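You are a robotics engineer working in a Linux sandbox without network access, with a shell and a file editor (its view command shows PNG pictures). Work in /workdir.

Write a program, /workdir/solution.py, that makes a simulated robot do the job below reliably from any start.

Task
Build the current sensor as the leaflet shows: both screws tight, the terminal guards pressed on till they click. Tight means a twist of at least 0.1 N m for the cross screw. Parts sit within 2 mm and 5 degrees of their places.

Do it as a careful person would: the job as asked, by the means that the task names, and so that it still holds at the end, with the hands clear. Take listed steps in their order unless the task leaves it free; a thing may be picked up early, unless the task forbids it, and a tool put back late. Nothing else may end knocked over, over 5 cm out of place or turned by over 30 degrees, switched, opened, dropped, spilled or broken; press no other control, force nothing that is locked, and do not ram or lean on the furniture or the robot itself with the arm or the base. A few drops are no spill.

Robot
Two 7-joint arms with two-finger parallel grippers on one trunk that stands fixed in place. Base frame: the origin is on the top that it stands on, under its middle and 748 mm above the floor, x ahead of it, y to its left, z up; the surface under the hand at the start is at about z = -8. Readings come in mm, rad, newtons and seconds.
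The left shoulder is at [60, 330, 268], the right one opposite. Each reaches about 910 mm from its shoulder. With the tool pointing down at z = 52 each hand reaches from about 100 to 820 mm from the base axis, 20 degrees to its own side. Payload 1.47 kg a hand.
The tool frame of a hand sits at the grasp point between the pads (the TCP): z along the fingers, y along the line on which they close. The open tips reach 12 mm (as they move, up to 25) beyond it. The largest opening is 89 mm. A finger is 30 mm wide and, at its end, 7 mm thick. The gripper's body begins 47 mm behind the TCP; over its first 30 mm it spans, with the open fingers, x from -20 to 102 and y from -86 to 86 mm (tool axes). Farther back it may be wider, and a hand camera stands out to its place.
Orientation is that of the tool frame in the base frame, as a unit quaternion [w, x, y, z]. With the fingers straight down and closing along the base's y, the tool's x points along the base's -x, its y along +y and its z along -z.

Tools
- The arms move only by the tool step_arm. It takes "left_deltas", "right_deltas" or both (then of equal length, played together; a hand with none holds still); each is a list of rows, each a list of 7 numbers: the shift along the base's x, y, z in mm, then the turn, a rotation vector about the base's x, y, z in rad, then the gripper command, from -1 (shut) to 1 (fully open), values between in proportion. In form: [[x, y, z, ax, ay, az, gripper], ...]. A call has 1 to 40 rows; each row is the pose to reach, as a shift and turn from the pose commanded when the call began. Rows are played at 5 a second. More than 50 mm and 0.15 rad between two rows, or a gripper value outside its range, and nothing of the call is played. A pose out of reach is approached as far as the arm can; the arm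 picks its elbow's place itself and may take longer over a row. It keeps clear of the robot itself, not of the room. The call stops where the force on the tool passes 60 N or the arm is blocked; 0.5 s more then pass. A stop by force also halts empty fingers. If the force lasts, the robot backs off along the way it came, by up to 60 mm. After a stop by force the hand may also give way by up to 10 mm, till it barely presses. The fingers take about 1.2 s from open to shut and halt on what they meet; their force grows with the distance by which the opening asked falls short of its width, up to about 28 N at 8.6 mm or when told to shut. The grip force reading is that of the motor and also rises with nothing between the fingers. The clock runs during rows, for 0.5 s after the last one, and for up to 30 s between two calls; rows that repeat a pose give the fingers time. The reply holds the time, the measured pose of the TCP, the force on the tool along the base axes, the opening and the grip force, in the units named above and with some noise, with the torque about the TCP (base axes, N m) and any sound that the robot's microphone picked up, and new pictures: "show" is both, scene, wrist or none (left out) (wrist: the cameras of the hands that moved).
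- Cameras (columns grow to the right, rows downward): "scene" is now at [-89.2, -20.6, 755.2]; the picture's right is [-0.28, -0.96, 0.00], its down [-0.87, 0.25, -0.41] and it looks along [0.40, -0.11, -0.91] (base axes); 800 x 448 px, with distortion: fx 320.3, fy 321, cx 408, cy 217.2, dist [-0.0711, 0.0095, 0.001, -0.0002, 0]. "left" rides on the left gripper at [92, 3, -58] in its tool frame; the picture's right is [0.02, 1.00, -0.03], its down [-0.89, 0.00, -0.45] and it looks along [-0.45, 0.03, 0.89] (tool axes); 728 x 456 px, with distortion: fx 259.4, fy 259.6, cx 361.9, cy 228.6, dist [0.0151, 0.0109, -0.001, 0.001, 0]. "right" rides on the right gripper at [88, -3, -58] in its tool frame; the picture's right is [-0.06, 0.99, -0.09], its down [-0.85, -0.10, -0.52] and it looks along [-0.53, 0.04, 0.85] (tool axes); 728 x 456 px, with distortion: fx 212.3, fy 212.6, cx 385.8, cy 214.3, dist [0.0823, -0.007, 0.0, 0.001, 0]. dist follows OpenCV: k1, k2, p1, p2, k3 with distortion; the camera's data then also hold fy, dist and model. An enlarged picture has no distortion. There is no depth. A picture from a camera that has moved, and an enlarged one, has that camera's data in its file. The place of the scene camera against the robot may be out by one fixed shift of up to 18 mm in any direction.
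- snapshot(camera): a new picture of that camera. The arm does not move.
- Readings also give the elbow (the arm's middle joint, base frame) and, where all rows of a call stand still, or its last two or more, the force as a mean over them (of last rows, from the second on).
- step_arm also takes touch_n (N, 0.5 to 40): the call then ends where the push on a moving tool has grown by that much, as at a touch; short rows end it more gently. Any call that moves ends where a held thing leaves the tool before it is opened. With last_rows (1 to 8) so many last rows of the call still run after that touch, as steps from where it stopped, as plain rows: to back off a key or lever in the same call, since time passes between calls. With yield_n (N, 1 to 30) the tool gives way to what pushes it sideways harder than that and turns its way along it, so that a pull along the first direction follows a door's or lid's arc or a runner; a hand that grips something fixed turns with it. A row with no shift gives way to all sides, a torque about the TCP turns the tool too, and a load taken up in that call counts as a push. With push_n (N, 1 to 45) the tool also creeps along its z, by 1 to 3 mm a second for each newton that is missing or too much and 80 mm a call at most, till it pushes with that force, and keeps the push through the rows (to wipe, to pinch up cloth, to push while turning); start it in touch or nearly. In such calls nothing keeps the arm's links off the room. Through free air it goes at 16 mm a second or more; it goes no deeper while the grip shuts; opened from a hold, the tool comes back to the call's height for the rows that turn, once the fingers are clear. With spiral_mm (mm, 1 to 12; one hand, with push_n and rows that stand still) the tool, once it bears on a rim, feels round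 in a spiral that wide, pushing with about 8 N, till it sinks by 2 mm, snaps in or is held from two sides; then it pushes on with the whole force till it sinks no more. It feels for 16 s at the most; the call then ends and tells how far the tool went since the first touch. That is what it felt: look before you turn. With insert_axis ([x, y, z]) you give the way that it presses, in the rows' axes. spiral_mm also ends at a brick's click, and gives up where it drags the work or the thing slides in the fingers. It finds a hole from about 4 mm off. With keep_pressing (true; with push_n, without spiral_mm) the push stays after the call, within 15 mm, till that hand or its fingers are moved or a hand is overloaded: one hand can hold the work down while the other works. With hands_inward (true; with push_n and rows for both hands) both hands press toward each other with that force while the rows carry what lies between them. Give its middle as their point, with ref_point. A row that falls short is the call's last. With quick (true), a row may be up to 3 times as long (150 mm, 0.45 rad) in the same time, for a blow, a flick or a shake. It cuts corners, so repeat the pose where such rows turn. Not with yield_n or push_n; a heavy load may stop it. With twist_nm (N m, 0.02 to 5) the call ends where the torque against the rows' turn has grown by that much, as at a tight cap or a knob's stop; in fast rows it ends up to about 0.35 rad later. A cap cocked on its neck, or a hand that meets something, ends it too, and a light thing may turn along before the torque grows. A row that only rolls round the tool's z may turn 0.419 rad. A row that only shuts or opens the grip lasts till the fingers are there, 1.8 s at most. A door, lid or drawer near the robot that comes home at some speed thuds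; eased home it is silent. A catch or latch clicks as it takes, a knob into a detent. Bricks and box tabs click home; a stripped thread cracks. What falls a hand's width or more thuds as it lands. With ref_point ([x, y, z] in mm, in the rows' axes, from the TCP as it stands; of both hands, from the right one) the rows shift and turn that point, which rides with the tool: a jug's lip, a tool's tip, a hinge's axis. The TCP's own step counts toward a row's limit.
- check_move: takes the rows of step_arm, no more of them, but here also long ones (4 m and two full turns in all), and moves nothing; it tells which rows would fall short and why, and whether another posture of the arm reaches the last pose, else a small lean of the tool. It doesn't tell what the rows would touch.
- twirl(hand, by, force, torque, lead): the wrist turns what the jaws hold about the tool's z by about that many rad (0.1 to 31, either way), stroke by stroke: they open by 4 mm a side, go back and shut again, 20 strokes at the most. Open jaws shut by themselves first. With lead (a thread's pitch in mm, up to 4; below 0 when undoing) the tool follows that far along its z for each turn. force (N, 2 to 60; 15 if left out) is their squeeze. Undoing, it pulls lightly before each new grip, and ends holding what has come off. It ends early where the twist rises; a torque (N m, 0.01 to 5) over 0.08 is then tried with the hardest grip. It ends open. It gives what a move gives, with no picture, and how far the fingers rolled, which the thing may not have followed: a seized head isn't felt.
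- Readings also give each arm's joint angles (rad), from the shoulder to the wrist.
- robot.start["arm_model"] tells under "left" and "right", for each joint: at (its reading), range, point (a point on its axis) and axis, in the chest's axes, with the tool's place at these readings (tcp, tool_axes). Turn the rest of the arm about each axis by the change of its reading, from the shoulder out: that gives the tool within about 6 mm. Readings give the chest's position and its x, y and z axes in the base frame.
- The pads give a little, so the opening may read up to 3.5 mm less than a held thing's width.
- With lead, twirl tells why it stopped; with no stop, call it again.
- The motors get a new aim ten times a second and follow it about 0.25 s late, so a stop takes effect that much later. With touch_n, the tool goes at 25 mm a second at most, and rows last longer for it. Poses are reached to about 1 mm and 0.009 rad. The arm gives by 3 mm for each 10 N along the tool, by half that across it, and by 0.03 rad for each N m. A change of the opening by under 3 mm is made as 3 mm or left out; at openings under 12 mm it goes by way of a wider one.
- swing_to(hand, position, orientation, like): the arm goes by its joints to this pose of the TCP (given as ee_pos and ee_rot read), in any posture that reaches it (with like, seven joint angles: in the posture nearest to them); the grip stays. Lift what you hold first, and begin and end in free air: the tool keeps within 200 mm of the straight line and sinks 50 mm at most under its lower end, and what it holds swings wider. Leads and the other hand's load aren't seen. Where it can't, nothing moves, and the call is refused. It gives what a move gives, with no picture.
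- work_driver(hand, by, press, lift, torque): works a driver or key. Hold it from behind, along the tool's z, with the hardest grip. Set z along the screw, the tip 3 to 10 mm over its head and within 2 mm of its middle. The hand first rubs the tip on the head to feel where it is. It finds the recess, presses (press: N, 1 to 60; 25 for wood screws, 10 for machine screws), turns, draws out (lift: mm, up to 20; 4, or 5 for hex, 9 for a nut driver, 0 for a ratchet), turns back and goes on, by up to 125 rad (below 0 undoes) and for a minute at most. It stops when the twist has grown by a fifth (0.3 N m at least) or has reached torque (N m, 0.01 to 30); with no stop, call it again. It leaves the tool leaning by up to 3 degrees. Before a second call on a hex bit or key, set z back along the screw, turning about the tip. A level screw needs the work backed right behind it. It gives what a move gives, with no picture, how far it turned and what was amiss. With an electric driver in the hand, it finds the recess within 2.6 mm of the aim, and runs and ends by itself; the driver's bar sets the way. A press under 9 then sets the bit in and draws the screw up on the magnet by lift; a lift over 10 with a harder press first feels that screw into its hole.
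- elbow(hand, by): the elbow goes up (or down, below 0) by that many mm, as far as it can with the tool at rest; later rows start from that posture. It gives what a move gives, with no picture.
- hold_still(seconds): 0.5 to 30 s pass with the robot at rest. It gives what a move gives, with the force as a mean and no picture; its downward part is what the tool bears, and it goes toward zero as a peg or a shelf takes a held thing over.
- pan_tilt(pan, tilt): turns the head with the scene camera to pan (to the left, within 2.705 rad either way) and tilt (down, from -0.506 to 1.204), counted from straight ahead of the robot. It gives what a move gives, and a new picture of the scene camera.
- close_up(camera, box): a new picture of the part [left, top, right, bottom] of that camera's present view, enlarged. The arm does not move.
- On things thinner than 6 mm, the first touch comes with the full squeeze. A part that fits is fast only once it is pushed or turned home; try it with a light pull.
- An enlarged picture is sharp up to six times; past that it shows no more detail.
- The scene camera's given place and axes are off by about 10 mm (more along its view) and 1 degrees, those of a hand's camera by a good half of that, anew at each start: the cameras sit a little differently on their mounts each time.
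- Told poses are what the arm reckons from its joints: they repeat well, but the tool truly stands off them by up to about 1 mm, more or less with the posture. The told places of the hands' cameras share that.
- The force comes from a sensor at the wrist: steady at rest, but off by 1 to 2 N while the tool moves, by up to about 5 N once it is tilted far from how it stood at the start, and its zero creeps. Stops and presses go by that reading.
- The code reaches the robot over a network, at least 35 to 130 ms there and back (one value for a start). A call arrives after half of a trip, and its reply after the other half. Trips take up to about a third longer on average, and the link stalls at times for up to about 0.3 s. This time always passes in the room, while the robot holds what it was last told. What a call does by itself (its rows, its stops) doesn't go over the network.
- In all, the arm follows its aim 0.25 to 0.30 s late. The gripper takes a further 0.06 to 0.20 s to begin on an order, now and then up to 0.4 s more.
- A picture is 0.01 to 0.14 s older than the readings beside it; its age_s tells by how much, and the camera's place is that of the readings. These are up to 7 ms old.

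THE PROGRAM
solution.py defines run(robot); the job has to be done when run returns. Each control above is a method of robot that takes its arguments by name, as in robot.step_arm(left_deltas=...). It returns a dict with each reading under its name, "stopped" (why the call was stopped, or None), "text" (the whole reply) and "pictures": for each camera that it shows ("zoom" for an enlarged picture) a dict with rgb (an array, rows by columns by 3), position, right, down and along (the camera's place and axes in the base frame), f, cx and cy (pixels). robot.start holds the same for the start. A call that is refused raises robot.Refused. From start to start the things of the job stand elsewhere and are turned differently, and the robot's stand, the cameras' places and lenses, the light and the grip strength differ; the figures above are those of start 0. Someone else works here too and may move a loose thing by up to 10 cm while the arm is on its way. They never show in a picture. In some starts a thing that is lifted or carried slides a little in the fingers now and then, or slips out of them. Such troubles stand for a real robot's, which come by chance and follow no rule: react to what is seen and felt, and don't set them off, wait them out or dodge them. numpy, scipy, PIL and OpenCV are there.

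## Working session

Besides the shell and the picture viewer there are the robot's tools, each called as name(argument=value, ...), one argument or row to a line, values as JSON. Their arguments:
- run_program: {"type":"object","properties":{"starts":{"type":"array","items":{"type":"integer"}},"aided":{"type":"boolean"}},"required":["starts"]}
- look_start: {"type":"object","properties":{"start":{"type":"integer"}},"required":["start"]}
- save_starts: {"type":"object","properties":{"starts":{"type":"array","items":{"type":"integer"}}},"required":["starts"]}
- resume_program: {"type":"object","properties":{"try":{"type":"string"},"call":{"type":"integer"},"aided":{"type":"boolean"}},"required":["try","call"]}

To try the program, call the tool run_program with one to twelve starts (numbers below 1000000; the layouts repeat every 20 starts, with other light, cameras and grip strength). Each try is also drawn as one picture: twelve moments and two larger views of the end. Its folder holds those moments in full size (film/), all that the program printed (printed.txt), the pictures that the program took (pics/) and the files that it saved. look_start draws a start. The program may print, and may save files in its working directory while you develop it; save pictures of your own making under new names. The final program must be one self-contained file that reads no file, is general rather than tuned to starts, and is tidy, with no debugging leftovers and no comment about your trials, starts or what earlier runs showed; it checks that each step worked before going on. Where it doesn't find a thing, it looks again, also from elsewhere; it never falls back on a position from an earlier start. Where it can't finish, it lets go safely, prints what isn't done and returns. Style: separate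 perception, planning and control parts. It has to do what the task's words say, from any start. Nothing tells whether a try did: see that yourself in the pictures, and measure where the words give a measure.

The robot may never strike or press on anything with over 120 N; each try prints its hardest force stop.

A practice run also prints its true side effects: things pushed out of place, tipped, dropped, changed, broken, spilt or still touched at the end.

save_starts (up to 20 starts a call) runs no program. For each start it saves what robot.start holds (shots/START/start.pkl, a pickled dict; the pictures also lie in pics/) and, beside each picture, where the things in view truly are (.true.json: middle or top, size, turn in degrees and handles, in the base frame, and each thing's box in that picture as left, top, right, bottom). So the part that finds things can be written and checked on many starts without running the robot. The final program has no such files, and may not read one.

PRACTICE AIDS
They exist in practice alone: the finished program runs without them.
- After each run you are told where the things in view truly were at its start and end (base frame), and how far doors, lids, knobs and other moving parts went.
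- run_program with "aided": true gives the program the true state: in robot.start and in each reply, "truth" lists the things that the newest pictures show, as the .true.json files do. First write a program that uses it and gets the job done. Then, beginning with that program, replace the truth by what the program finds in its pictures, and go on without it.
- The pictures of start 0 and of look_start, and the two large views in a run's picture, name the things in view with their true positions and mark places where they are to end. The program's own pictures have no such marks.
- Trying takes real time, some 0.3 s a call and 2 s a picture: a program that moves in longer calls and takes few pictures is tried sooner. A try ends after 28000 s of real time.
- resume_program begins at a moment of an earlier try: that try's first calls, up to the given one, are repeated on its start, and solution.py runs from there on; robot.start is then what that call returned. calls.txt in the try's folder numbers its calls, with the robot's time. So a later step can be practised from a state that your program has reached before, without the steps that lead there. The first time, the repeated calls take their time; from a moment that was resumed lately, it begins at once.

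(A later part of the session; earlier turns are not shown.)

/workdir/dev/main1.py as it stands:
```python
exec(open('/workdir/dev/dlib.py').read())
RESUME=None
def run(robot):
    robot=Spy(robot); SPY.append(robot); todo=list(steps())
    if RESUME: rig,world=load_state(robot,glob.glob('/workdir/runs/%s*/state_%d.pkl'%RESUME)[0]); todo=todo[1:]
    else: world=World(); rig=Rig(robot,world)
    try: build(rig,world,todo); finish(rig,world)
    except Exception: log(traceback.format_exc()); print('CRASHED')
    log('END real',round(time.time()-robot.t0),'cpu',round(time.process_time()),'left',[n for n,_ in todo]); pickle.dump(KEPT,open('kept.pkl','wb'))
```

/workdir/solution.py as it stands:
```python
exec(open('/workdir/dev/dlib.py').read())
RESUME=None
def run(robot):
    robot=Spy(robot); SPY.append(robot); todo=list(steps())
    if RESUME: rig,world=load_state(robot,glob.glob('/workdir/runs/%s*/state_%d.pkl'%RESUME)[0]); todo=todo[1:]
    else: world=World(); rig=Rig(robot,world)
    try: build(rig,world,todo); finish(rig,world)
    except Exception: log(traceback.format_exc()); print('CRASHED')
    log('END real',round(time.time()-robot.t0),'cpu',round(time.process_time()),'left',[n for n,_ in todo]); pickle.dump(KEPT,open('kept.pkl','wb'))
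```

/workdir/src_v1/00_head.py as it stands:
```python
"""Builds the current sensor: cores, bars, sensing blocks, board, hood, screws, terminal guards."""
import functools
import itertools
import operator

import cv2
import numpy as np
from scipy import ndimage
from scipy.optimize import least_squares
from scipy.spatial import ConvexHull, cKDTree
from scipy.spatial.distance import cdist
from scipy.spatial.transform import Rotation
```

```bash
cd /workdir; ls; ls runs | tail -20; cat dev/res.sh; cat dev/x1.py; wc -l src/*
```

```text
dev
pics
runs
shots
solution.py
src
src_v1
start0
038_start153
038_start173
039_start153
039_start173
040_start153
041_start153
042_start134
042_start135
042_start136
042_start137
042_start138
042_start139
042_start143
042_start148
042_start152
042_start164
042_start190
042_start193
043_start164
044_start164
#!/bin/bash
# res.sh [RUN CALL] : installs the dev harness, for a resume or for a fresh run
cd /workdir; cp dev/main1.py solution.py
[ -n "$1" ] && sed -i "s/^RESUME=None/RESUME=('$1',$2)/" solution.py
grep ^RESUME solution.py
exec(open('/workdir/dev/dlib.py').read())
def board(rig,world):
    save_state(rig, world, SPY[0].n)
    p=fetch(rig,world,BOARD,functools.partial(plan_fitting,seat=STAGES[3].seat(0,world.scale))); put_in(p,STAGES[3],world)
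def pushit(rig,world):
    t=min(locate(rig,world,SCREW),key=lambda t:norm(t.centre[:2]-(241,77))); save_state(rig, world, SPY[0].n)
    make_sure_of(hover(rig,t),t,world); push(plan_pushing(rig.planners,world,t),world); survey(rig,world)
def moveit(rig,world):
    t=min(locate(rig,world,SCREW),key=lambda t:norm(t.centre[:2]-(241,77))); save_state(rig, world, SPY[0].n)
    make_sure_of(hover(rig,t),t,world); make_way(rig,world,[t]); survey(rig,world)
def run(robot):
    robot=Spy(robot); SPY.append(robot); s=int(os.getcwd().split('start')[-1]); LIMIT[0]=420
    todo=[('prep',prepare),('x',{153:board,173:board,150:pushit,170:moveit}[s])]
    world=World(); rig=Rig(robot,world)
    try: build(rig,world,todo); finish(rig,world)
    except Exception: log(traceback.format_exc()); print('CRASHED')
    log('END real',round(time.time()-robot.t0),'cpu',round(time.process_time()),'left',[n for n,_ in todo]); pickle.dump(KEPT,open('kept.pkl','wb'))
    14 src/00_head.py
    80 src/10_geom.py
   126 src/15_shape.py
   205 src/16_models.py
    58 src/17_kinds.py
   161 src/18_world.py
   298 src/20_picture.py
    79 src/22_colour.py
   104 src/24_calibrate.py
   167 src/26_recognise.py
   177 src/28_track.py
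    51 src/40_kinematics.py
   209 src/42_ways.py
   368 src/44_grasps.py
   304 src/50_control.py
    54 src/60_setup.py
   322 src/64_handle.py
   188 src/65_fit.py
   125 src/66_drive.py
    89 src/68_job.py
  3179 total
```

```bash
cd /workdir; cat src/00_head.py src/10_geom.py src/17_kinds.py src/18_world.py
```

```text
"""Builds the current sensor: cores, bars, sensing blocks, board, hood, screws, terminal guards."""
import contextlib
import copy
import functools
import itertools
import operator

import cv2
import numpy as np
from scipy import ndimage
from scipy.optimize import least_squares
from scipy.spatial import ConvexHull
from scipy.spatial.distance import cdist
from scipy.spatial.transform import Rotation
# ----------------------------------------------------------------------------------------------
# Geometry (poses are 4 x 4 matrices, lengths in mm)
# ----------------------------------------------------------------------------------------------

EX, EY, EZ = np.eye(3)
AXES = (EX, EY, EZ, -EX, -EY, -EZ)
QUARTER = np.pi / 2
first = operator.itemgetter(0)


def best_of(scored, count):
    return sorted(scored, key=first, reverse=True)[:count]


def unit(v):
    v = np.asarray(v, float)
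    return v / (np.linalg.norm(v, axis=-1, keepdims=True) + 1e-12)


def norm(v):
    return float(np.linalg.norm(v))


def wrap(angle, period=2 * np.pi):
    return (angle + period / 2) % period - period / 2


def rot(vector):
    return cv2.Rodrigues(np.asarray(vector, float))[0]


def rotvec(matrix):
    return Rotation.from_matrix(matrix[:3, :3]).as_rotvec()


def pose(position=(0, 0, 0), rotation=None):
    T = np.eye(4)
    T[:3, 3] = position
    if rotation is not None:
        T[:3, :3] = rotation
    return T


def turn(vector):
    return pose(rotation=rot(vector))


def inverse(T):
    return pose(-T[:3, :3].T @ T[:3, 3], T[:3, :3].T)


def apply(T, points):
    return np.asarray(points, float) @ T[:3, :3].T + T[:3, 3]


def shifted(T, shift):
    return pose(T[:3, 3] + shift, T[:3, :3])


def swung(T, point, spin):
    """Pose T turned by a rotation vector about a point."""
    return pose(point) @ turn(spin) @ shifted(T, -point)


def heading(T):
    return float(np.arctan2(T[1, 0], T[0, 0]))


def tilt(T):
    return float(np.arccos(np.clip(T[2, 2], -1, 1)))


def difference(A, B):
    """The shift and the rotation vector that lead from pose A to pose B."""
    return B[:3, 3] - A[:3, 3], rotvec(B[:3, :3] @ A[:3, :3].T)


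def tool_down(position, yaw, pitch=0.0):
    """A tool pose with the fingers down and its x along yaw; pitch leans the hand away from its camera."""
    return pose(position, rot(EZ * yaw) @ rot(EY * -pitch) @ np.diag([1.0, -1.0, -1.0]))
NONE = (0, 0)
HALF_TURN = turn(np.pi * EZ)


class Kind:
    """A kind of thing: its model, how it looks from above and how it may lie.

    A pattern lists frames round one middle: colour, weight, outer half sizes and inner half sizes.
    A rest is a height and a turn; odd rests are those of a thing that has tumbled.
    """

    def __init__(self, name, count, shape, pattern, rests=((0, (0, 0, 0)),), odd_rests=(), same=(HALF_TURN,), sized=True):
        self.name, self.count, self.shape, self.pattern, self.sized = name, count, shape, pattern, sized
        self.rests, self.odd_rests = rests, odd_rests
        self.colour = pattern[0][0]
        self.symmetries = [np.eye(4), *same]
        self.rest = turn(rests[0][1])
        self.small = np.ptp(shape.bounds, axis=0).max() < 40
        self.round = len(shape.rounds) > 0 and not shape.rounds[:, :2].any()


def rack_kind(name, half_span, half_length, height):
    rails = (half_span + 4, half_length), (half_span - 4, 99)
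    pattern = (("light", 1.2, *rails), ("light", -0.6, (half_span - 8, half_length), (99, 8)),
               ("light", -0.6, (half_span + 18, half_length + 14), (half_span + 10, half_length + 6)))
    return Kind(name, 1, rack_shape(half_span, half_length, height), pattern, sized=False)


SCREW_LEAN = 1.32
ON_OTHER_FACES = [(0, k * QUARTER * EX) for k in (1, 2)] + [(0, QUARTER * EY)]
CORE = Kind("core", 3, core_shape(),
            (("other", 1, (11, 8), NONE), ("other", -0.7, (31, 28), (23, 20)), ("blue", -1, (11, 8), NONE),
             ("warm", -1, (11, 8), NONE), ("light", -0.35, (11, 8), NONE)), odd_rests=ON_OTHER_FACES)
BAR = Kind("bar", 3, bar_shape(), (("warm", 1, (47, 5), NONE), ("warm", -0.6, (60, 15), (53, 10))),
           [(0, 0 * EY), (12, 0 * EY), (0, 0.13 * EY), (0, -0.13 * EY), (0, 0.21 * EY), (0, -0.21 * EY)],
           [(0, k * angle * EX) for k in SIGNS for angle in (0.6, 0.95)] + [(0, QUARTER * EX)],
           (HALF_TURN, turn(np.pi * EX), turn(np.pi * EY)))
BLOCK = Kind("sensing block", 3, block_shape(), (("blue", 1.1, (11, 9), NONE), ("blue", -1, (27, 25), (20, 18))),
             odd_rests=ON_OTHER_FACES)
BOARD = Kind("board", 1, board_shape(), (("laminate", 1.2, (60, 19), NONE), ("laminate", -1, (71, 29), (65, 23))),
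             [(0, 0 * EY), (4, 0 * EY), (10, 0 * EY)] + [(0, k * v) for k in SIGNS for v in (0.1 * EY, 0.17 * EX)],
             same=())
HOOD = Kind("hood", 1, hood_shape(), (("light", 1, (78, 24), NONE), ("light", -0.9, (100, 46), (92, 38))), same=())
SCREW = Kind("screw", 2, screw_shape(),
             (("other", 1.1, (4, 4), NONE), ("other", -0.8, (16, 16), (11, 11)), ("blue", -1, (4, 4), NONE),
              ("warm", -1, (4, 4), NONE)), [(0, SCREW_LEAN * EY)], [(0, np.pi * EY)], same=())
GUARD = Kind("terminal guard", 2, guard_shape(), (("warm", 1, (52, 6), NONE), ("warm", -0.6, (66, 19), (59, 13))),
             odd_rests=[(0, k * 0.11 * EY) for k in SIGNS] + [(10, 0 * EY)] + ON_OTHER_FACES[:2])
DRIVER = Kind("screwdriver", 1, driver_shape().scaled(0.99),
              (("dark", 0.5, (28, 11), NONE), ("warm", 0.7, (50, 8), (34, 99)), ("warm", -1, (25, 11), NONE)),
              [(0, QUARTER * EY)], same=())
HOLDER = Kind("screw holder", 1, holder_shape(), (("light", 1, (32, 12), NONE), ("light", -1.5, (47, 27), (40, 20))),
              sized=False)
KINDS = (rack_kind("bar rack", 28.1, 62.2, 12.0), rack_kind("board rack", 45.1, 20.0, 10.0), HOLDER, DRIVER,
         HOOD, BOARD, GUARD, BAR, BLOCK, CORE, SCREW)
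FIXTURE_PATTERN = (("dark", 0.3, (78, 46), NONE), ("blue", -0.4, (78, 46), NONE), ("light", 0.25, (96, 62), (88, 54)),
                   ("dark", -0.2, (96, 62), (88, 54)), ("blue", 0.45, (111, 60), (98, 60)),
                   ("blue", -0.3, (125, 80), (114, 72)))
PLAIN, CERTAIN, SURE, LIKELY, ODD_REST_DOUBT = 0.75, 0.68, 0.55, 0.33, 0.12
CEILING = 880.0


class Thing:
    """A thing on the table: its kind, its model and the pose in which it was last seen."""

    def __init__(self, kind, shape, T, trust=1.0):
        self.kind, self.shape, self.pose, self.trust = kind, shape, T, trust
        self.seat = None
        self.measured = self.secured = self.tight = False

    @property
    def centre(self):
        return apply(self.pose, np.mean(self.shape.bounds, 0))

    @property
    def radius(self):
        return norm(np.diff(self.shape.bounds, axis=0)) / 2

    @property
    def screen(self):
        return self.shape, self.pose


def box_distance(points, low, high):
    outside = np.maximum(np.subtract(low, points), points - high)
    return np.linalg.norm(np.maximum(outside, 0), axis=-1) + np.minimum(outside.max(-1), 0)


def post_distance(points, x, y, radius, top):
    return np.maximum(np.hypot(points[..., 0] - x, points[..., 1] - y) - radius, points[..., 2] - top)


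def mast_distance(points):
    """How far points are from the mast that bears the scene camera, with its foot and bracket."""
    lean = -0.14 * np.maximum(points[..., 2] - 100, 0)
    return np.min([post_distance(points, 0, 0, 50, 38), post_distance(points, 0, 0, 37, 100),
                   box_distance(points, (-105, -21, 80), (75, 21, 107)), post_distance(points, lean, 0, 28, 900),
                   np.linalg.norm(points - (-110, 0, 760), axis=-1) - 90], 0)


def column_distance(points, sides=SIGNS):
    """How far points are from the columns on which the arms stand."""
    return np.min([[post_distance(points, 60, 330 * k, 52, 330), post_distance(points, 60, 330 * k, 64, 25),
                    post_distance(points, -5, 330 * k, 45, 70),
                    box_distance(points, (-30, 330 * k - 66, -20), (137, 330 * k + 66, 0))] for k in sides], (0, 1))


class Backdrop:
    """The leaflet, the bins and the shelves behind the fixture, as a field of distances in the fixture's frame."""

    STEP, NEAREST, SHELVES = 10.0, 130.0, 430.0
    X, Y, Z = np.arange(-750, 751, STEP), np.arange(-100, 451, STEP), np.arange(-10, 401, STEP)

    def __init__(self, front=165.0, bins=False):
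        """For each x, front tells at which y the table ends being free, and bins whether a bin stands there."""
        depth = self.Y - np.broadcast_to(front, self.X.shape)[:, None]
        walls = np.minimum(42 + ndimage.maximum_filter1d(depth, 7, axis=0), 76)
        heights = np.where(np.reshape(bins, (-1, 1)), walls, np.minimum(1.5 * depth, 290))
        heights = np.where(self.Y >= self.SHELVES, 1e3, np.where(depth < 0, -99, heights))
        self.field = ndimage.distance_transform_edt(self.Z > heights[..., None], self.STEP) - 3

    def distance(self, points):
        cells = (np.reshape(points, (-1, 3)) - (self.X[0], self.Y[0], self.Z[0])) / self.STEP
        return ndimage.map_coordinates(self.field, cells.T, order=1, mode="nearest").reshape(np.shape(points)[:-1])


class World:
    """What is known about the table and the things on it."""

    def __init__(self):
        self.table = -5.0
        self.scale = 1.0
        self.fixture, self.base = Thing(None, fixture_shape(), np.eye(4)), Thing(None, base_shape(), np.eye(4))
        self.things = [self.fixture, self.base]
        self.backdrop = Backdrop()
        self.base_home, self.homes = None, {}
        self.surveyed = False
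        self.empty_spots, self.strays = [], []

    def resize(self, scale):
        self.base.shape = self.base.shape.scaled(scale / self.scale)
        self.scale = scale

    def shape(self, kind):
        return kind.shape.scaled(self.scale if kind.sized else 1.0)

    def loose(self, kind):
        return [thing for thing in self.things if thing.kind is kind and thing.seat is None]

    def fitted(self, kind=None):
        return [thing for thing in self.things if thing.seat is not None and kind in (None, thing.kind)]

    def fitted_at(self, kind, seat):
        return next((t for t in self.fitted(kind) if norm(t.seat[:2, 3] - seat[:2, 3]) < 5), None)

    def forget(self, thing):
        """Gives a thing up for lost; if that was close to the sensor, it may lie on it."""
        self.things = [t for t in self.things if t is not thing]
        self.surveyed = False
        if self.on_fixture(thing.centre, 30):
            self.strays.append(thing)

    def is_ruled_out(self, thing):
        misses = sum(thing.kind is kind and norm((thing.centre - spot)[:2]) < 12 for kind, spot in self.empty_spots)
        return misses >= (3 if thing.trust > CERTAIN else 1)

    def take_note(self, found):
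        """Adds things that were found; of each kind the likeliest stay."""
        found = [thing for thing in found if not self.is_ruled_out(thing)]
        for kind in KINDS:
            known = [t for t in self.loose(kind) if all(norm(t.centre - f.centre) > 14 for f in found if f.kind is kind)]
            ranked = sorted(known + [t for t in found if t.kind is kind], key=lambda t: -t.trust)
            self.things = [t for t in self.things if t not in self.loose(kind)]
            self.things += ranked[:kind.count - len(self.fitted(kind))]

    def on_fixture(self, point, margin=0.0):
        return (np.abs(apply(inverse(self.fixture.pose), point)) < self.fixture.shape.bounds[1] + margin)[:2].all()

    def near(self, point, reach, skip=()):
        return [t for t in self.things if t not in skip and norm(t.centre - point) < reach + t.radius]

    def move_base(self, T):
        self.base.pose = T
        for thing in self.fitted():
            thing.pose = T @ thing.seat

    def backdrop_distance(self, points):
        return self.backdrop.distance(apply(inverse(self.fixture.pose), points))

    def wall_distance(self, points):
        """How far points are from the mast, the arms' columns and the backdrop."""
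        return np.min([mast_distance(points), column_distance(points), self.backdrop_distance(points)], 0)

    def is_open(self, point):
        """Whether a part could lie at this point of the table."""
        point = np.append(point[:2], self.table)
        free = min(self.wall_distance(point), point[0] + 40)
        return free > 3 and abs(apply(inverse(self.fixture.pose), point)[0]) < 620

    def room_distance(self, points):
        """How far points are from the table top and from all that is tall, but for the arms."""
        heights = points[..., 2]
        return np.min([heights - self.table, CEILING - heights, mast_distance(points), self.backdrop_distance(points)], 0)

    def work_distance(self, points):
        """How far points are from the space that the parts on the table and the finished sensor may take up."""
        low, high = self.fixture.shape.bounds
        sensor = box_distance(apply(inverse(self.fixture.pose), points), low, (*high[:2], 65))
        return np.minimum(sensor, points[..., 2] - self.table - 35)

    def distance(self, points, skip=()):
        """How far points are from the room, the arms' columns and the boxes round the things."""
        found = np.minimum(self.room_distance(points), column_distance(points))
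        low = points[..., 2] < self.table + 130
        for thing in self.things:
            if thing not in skip and low.any():
                local = apply(inverse(thing.pose), points[low])
                found[low] = np.minimum(found[low], box_distance(local, *thing.shape.bounds))
        return found
```

```bash
cd /workdir; cat src/50_control.py src/60_setup.py
```

```text
# ----------------------------------------------------------------------------------------------
# Control: arms and cameras
# ----------------------------------------------------------------------------------------------

class Trouble(Exception):
    """A step did not work."""


class Unreachable(Trouble):
    """The arm found no way to a pose."""


class Lost(Trouble):
    """A thing is not where it was thought to be."""

    def __init__(self, thing, how):
        super().__init__(f"the {thing.kind.name} {how}")
        self.thing = thing


class Rig:
    """The robot with its newest readings."""

    def __init__(self, robot, world):
        self.robot, self.world, self.reading = robot, world, robot.start
        self.random = np.random.default_rng(0)
        self.heard = ""
        self.arms = [Arm(self, side, world) for side in ("left", "right")]
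        self.scene = Camera(self, "scene", robot.start["pictures"]["scene"])

    def call(self, control, **arguments):
        try:
            reply = getattr(self.robot, control)(**arguments)
        except self.robot.Refused as refusal:
            raise Unreachable(f"{control} was refused: {refusal}") from refusal
        if "left_ee_pos" in reply:
            self.reading = reply
        self.heard += str(reply.get("heard", ""))
        return reply

    @property
    def planners(self):
        return {arm: arm.lone_planner for arm in self.arms}

    def turn_head(self, pan, tilt_down):
        self.scene.told = told_pose(self.call("pan_tilt", pan=pan, tilt=tilt_down)["pictures"]["scene"])


def told_pose(data):
    axes = Rotation.from_matrix(np.column_stack([data["right"], data["down"], data["along"]]))
    return pose(data["position"], axes.as_matrix())


class Camera:
    """A camera, fixed or on an arm, and the error of its told pose."""

    def __init__(self, rig, name, data, arm=None):
        self.rig, self.name, self.arm = rig, name, arm
        self.lens = Picture(data, np.eye(4), name)
        self.told = inverse(self.carrier) @ told_pose(data)
        self.error = np.eye(4)

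    @property
    def carrier(self):
        return self.arm.pose if self.arm else np.eye(4)

    @property
    def mount(self):
        return self.told @ self.error

    def picture(self, data):
        picture = Picture(data, told_pose(data) @ self.error, self.name)
        picture.screens = [(hand_shape(round(self.arm.gap)), self.arm.pose)] if self.arm else []
        picture.balls = np.vstack([arm.body[:Planner.FAR_FROM_HAND if arm is self.arm else None]
                                   for arm in self.rig.arms])
        return picture

    def whole(self):
        return self.picture(self.rig.call("snapshot", camera=self.name)["pictures"][self.name])

    def part(self, middle, zoom):
        """An enlarged picture round a pixel of the whole view."""
        half = self.lens.size / 2 / np.clip(zoom, 1, 6)
        middle = np.clip(middle, half, self.lens.size - half)
        box = np.round([*(middle - half), *(middle + half)]).astype(int).tolist()
        return self.picture(self.rig.call("close_up", camera=self.name, box=box)["pictures"]["zoom"])

    def close_up(self, points, margin=0.0):
        """An enlarged picture of these points and of so many mm round them."""
        local = apply(inverse(self.carrier @ self.mount), np.atleast_2d(points))
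        pixels = self.lens.pixels(local[:, None] + margin * np.array([EX, -EX, EY, -EY])).reshape(-1, 2)
        pixels = np.clip(pixels, 0, self.lens.size)
        low, high = pixels.min(0), pixels.max(0)
        return self.part((low + high) / 2, (self.lens.size / (high - low + 1)).min())

    def mosaic(self, points, zoom):
        """One large picture of the area that these points cover, pieced together from enlarged ones."""
        pixels = self.lens.pixels(apply(inverse(self.carrier @ self.mount), points))
        pixels = pixels[self.lens.contains(pixels)]
        tile, low, high = self.lens.size / zoom, pixels.min(0), pixels.max(0)
        counts = np.ceil((high - low + 1) / (0.85 * tile))
        cell = (high - low + 1) / counts
        tiles = [self.part(low + (index + 0.5) * cell, zoom) for index in np.unique((pixels - low) // cell, axis=0)]
        return pieced(tiles, self.whole())


class Arm:
    """One arm with its gripper, its camera and what it holds."""

    def __init__(self, rig, side, world):
        self.rig, self.side, self.world = rig, side, world
        self.camera = Camera(rig, side, rig.reading["pictures"][side], self)
        self._planner = Planner(Chain(rig.reading, side), world)
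        self.opening = FULL_GAP
        self.load = self.load_pose = self.hold = None

    def read(self, name):
        return np.array(self.rig.reading[f"{self.side}_{name}"], float)

    @property
    def pose(self):
        return pose(self.read("ee_pos"), Rotation.from_quat(self.read("ee_rot"), scalar_first=True).as_matrix())

    @property
    def joints(self):
        return self.read("joint angles")

    @property
    def gap(self):
        return float(self.read("finger_gap"))

    @property
    def other(self):
        return next(arm for arm in self.rig.arms if arm is not self)

    @property
    def body(self):
        """The arm and its load as balls."""
        balls = self._planner.body(self.joints)
        if self.load:
            centres = apply(self.pose @ self.load_pose, np.linspace(*self.load.shape.bounds, 6))
            balls = np.vstack([balls, np.column_stack([centres, np.full(6, 30)])])
        return balls

    @property
    def planner(self):
        """The arm's planner for the present opening and load and for where the other arm is."""
        planner = self._planner.holding(self.gap, self.load, self.load_pose)
        planner.other = self.other.body
        return planner

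    @property
    def lone_planner(self):
        """The arm's planner for when the other arm is parked."""
        planner, other = self.planner, self.other._planner
        planner.other = other.body(other.home_posture) + (0, 0, 0, 15)
        return planner

    def rows(self, poses, start):
        """The rows for these poses, in the whole steps in which the arm moves."""
        rows, spin = [], np.zeros(3)
        for T in poses:
            shift, short = difference(start, T)
            shift, short = shift.round(), short * (np.abs(short) > 0.0055)
            spin = min((short + k * 2 * np.pi * unit(short) for k in (0, -1, 1)), key=lambda v, last=spin: norm(v - last))
            rows.append([*shift.tolist(), *spin.tolist(), float(np.clip(2 * self.opening / FULL_GAP - 1, -1, 1))])
        return {f"{self.side}_deltas": rows}

    def play(self, poses, **options):
        """Moves through the poses, one row each; tells why it stopped early, or None."""
        start = self.pose
        for k in range(0, len(poses), 40):
            chunk = poses[k:k + 40]
            stopped = self.rig.call("step_arm", **self.rows(chunk, start), **options)["stopped"]
            self.check_load(stopped)
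            if stopped:
                return stopped
            start = chunk[-1]
        return None

    def check_load(self, stopped):
        if self.load and (self.gap < 1.5 or "left the tool" in (stopped or "")):
            thing, self.load = self.load, None
            thing.pose = self.pose @ self.load_pose
            raise Lost(thing, "has slipped out of the fingers")

    def move(self, target, step=30.0, **options):
        return self.play(blend(self.pose, target, step), **options)

    def shift(self, shift, step=30.0, **options):
        return self.move(shifted(self.pose, shift), step, **options)

    def rest(self, rows=2):
        self.play([self.pose] * rows)

    def grip(self, opening):
        if opening != self.opening:
            self.opening = opening
            self.rest()

    def release(self, spare):
        """Lets go of the load, with the fingers that much wider."""
        thing, self.load = self.load, None
        thing.pose = self.pose @ self.load_pose
        self.grip(max(self.hold.width + spare, 13))

    def reaches(self, poses):
        """Whether the robot itself finds all these poses in reach."""
        thinned = poses[::-1][::len(poses) // 40 + 1][::-1]
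        try:
            return "fall short" not in self.rig.call("check_move", **self.rows(thinned, self.pose))["text"]
        except Unreachable:
            return False

    def ways(self, target, ahead):
        """The ways to the target that the arm can go from its posture, each with its strain from there on; best first."""
        planner = self.planner
        paths = [(planner.follow(self.joints, way + ahead), way) for way in planner.routes(self.pose, target)]
        return sorted(((planner.strain(path[len(way) - 1:]).max(), way) for path, way in paths if path is not None),
                      key=lambda option: option[0] + 0.05 * len(option[1]))

    def travel(self, target, onward=()):
        """Goes through free air to the target, in a posture that also reaches the onward poses."""
        planner = self.planner
        ahead = [T for a, b in zip([target, *onward], onward) for T in blend(a, b, 50, 0.25)]
        postures, strains = planner.postures([target, *ahead])
        bearable = np.inf if self.load else min(strains, default=np.inf) + 1.5
        for strain, way in self.ways(target, ahead):
            if strain < bearable + 3 * (len(way) < 8) and self.reaches(way + ahead):
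                return self.pass_through(way)
        for posture in postures[np.argsort(strains + 0.2 * np.abs(postures - self.joints).sum(1))][:3]:
            try:
                self.swing_above(target, posture)
            except Unreachable:
                continue
            way = blend(self.pose, target)
            if self.reaches(way + ahead):
                return self.pass_through(way)
        planner.setbacks.append((planner.HOPELESS, [*onward, target][0]))
        raise Unreachable(f"the {self.side} arm finds no way to {target[:3, 3].round()}")

    def pass_through(self, way):
        """Plays a planned way; a load is carried gently."""
        if self.load:
            way = [T for a, b in zip([self.pose, *way], way) for T in blend(a, b, 24, 0.146)]
        stopped = self.play(way)
        shift, spin = difference(self.pose, way[-1])
        if stopped or norm(shift) > 6 or norm(spin) > 0.05:
            self._planner.setbacks.append((3, way[-1]))
            raise Unreachable(f"the {self.side} arm did not get through: {stopped}")

    def airy(self, T, posture):
        """The way up from a pose to where the hand has room to swing, and the posture there."""
        planner, way = self.planner, [T]
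        while planner.hand_room(way[-1])[0] < 70 and len(way) < 8 and way[-1][2, 3] < 400:
            path = planner.follow(posture, [shifted(way[-1], 25 * EZ)])
            if path is None or np.diff(planner.hand_room([way[-1], shifted(way[-1], 25 * EZ)]))[0] < -1:
                break
            way, posture = way + [shifted(way[-1], 25 * EZ)], path[0]
        return way, posture

    def swing_above(self, target, posture):
        """Changes the posture by the joints and ends above the target."""
        way, _ = self.airy(self.pose, self.joints)
        if len(way) > 1:
            self.pass_through(way[1:])
        stations = self.planner.swings(self.joints, self.airy(target, posture)[1], self.rig.random)
        if stations is None:
            raise Unreachable(f"the {self.side} arm has no room to change its posture")
        for q in stations:
            self.swing(q)

    def swing(self, posture):
        """Goes to a posture by the joints; where that is refused, leads the tool along the same way."""
        count = int(np.abs(posture - self.joints).max() / 0.1) + 2
        way = self._planner.chain.forward(np.linspace(self.joints, posture, count))[0]
        quaternion = Rotation.from_matrix(way[-1, :3, :3]).as_quat(scalar_first=True)
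        try:
            stopped = self.rig.call("swing_to", hand=self.side, position=way[-1, :3, 3].tolist(),
                                    orientation=quaternion.tolist(), like=posture.tolist())["stopped"]
        except Unreachable:
            way = [T for a, b in zip([self.pose, *way[1:]], way[1:]) for T in blend(a, b)]
            if not self.reaches(way):
                raise
            stopped = self.play(way)
            log('swing by rows', posture, self.joints)  # DEV
        self.check_load(stopped)
        if stopped:
            raise Trouble(f"the {self.side} arm was stopped: {stopped}")

    def park(self):
        """Takes the arm up and aside, out of the other's way and out of the scene camera's view."""
        home = self._planner.home
        if norm(self.pose[:2, 3] - home[:2, 3]) > 10 or self.pose[2, 3] < home[2, 3] - 10:
            try:
                self.swing_above(home, self._planner.home_posture)
            except Unreachable:
                self.travel(home)

    def view(self, point, yaw, slant, distance):
        """The tool pose from which the camera looks at the point: from the side yaw, slant off the vertical."""
        mount = self.camera.mount
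        T = tool_down((0, 0, 0), yaw, np.arctan2(-mount[0, 2], mount[2, 2]) - slant)
        return shifted(T, point + distance * rot(EZ * yaw) @ rot(EY * slant) @ EZ - T[:3, :3] @ mount[:3, 3])
# ----------------------------------------------------------------------------------------------
# The job: getting to know the place
# ----------------------------------------------------------------------------------------------

def varied_views(arm, point, count):
    """Easy tool poses from which the camera sees the point, turned as differently as can be."""
    planner, views = arm.planner, []
    for slant, yaw in itertools.product((0.25, -0.2, 0.7), np.arange(8) * np.pi / 4):
        T = arm.view(point, yaw, slant, 215)
        postures, strains = planner.postures([T])
        if len(postures) and planner.hand_room(T)[0] > 35 and planner.arm_room(postures[0])[0] > 25:
            views.append((T, postures[0], strains[0] + abs(slant - 0.25)))
    chosen = [min(views, key=lambda view: view[2])]
    while len(chosen) < count:
        chosen.append(max(views, key=lambda view: min(norm(view[0][:3, 2] - T[:3, 2]) + 0.3 * norm(view[0][:3, 0] - T[:3, 0])
                                                      for T, _, _ in chosen) - 0.45 * view[2]))
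    order = min(itertools.permutations(chosen[1:]),
                key=lambda rest: np.abs(np.diff([q for _, q, _ in (chosen[0], *rest)], axis=0)).max(1).sum())
    return [T for T, _, _ in (chosen[0], *order)]


def calibrate_hand(arm, world):
    """Looks at the fixture from several sides to learn how the hand's camera sits."""
    for count in (5, 8):
        arm.camera.error, pictures = np.eye(4), []
        arm.park()
        tool, aim = arm.pose, world.fixture.pose[:3, 3]
        fingers = [arm.camera.close_up(apply(tool, (0, k * 47, 0)), 26) for k in SIGNS]
        for T in varied_views(arm, aim, count):
            try:
                arm.travel(shifted(T, world.fixture.pose[:3, 3] - aim))
            except Unreachable:
                continue
            arm.rest(1)
            pictures.append(arm.camera.close_up(apply(world.fixture.pose, world.fixture.shape.box), 22 if pictures else 50))
            seeming = apparent_fixture(pictures[0], world) if len(pictures) == 1 else None
            if seeming is not None:
                world.fixture.pose = pose((*seeming[:2, 3], aim[2]), seeming[:3, :3])
        keep(pictures, 'cal')  # DEV
        error = calibrate(pictures, fingers, tool, world)
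        if error is not None:
            arm.camera.error = error
            return
    raise Trouble(f"the {arm.side} camera does not make out the base")


def calibrate_scene(camera, world):
    """Corrects the scene camera by the fixture, whose place the hands' cameras have measured."""
    picture = camera.close_up(apply(world.fixture.pose, world.fixture.shape.box), 45)
    keep([picture], 'fix')  # DEV
    T = apparent_fixture(picture, world)
    if T is not None:
        T = fit_pose([picture], world.fixture.shape, T, (10, 10, 15, 0.02, 0.02, 0.02), 3, [(world.base.shape, T)]).pose
        camera.error = camera.error @ inverse(picture.camera) @ world.fixture.pose @ inverse(T) @ picture.camera
```

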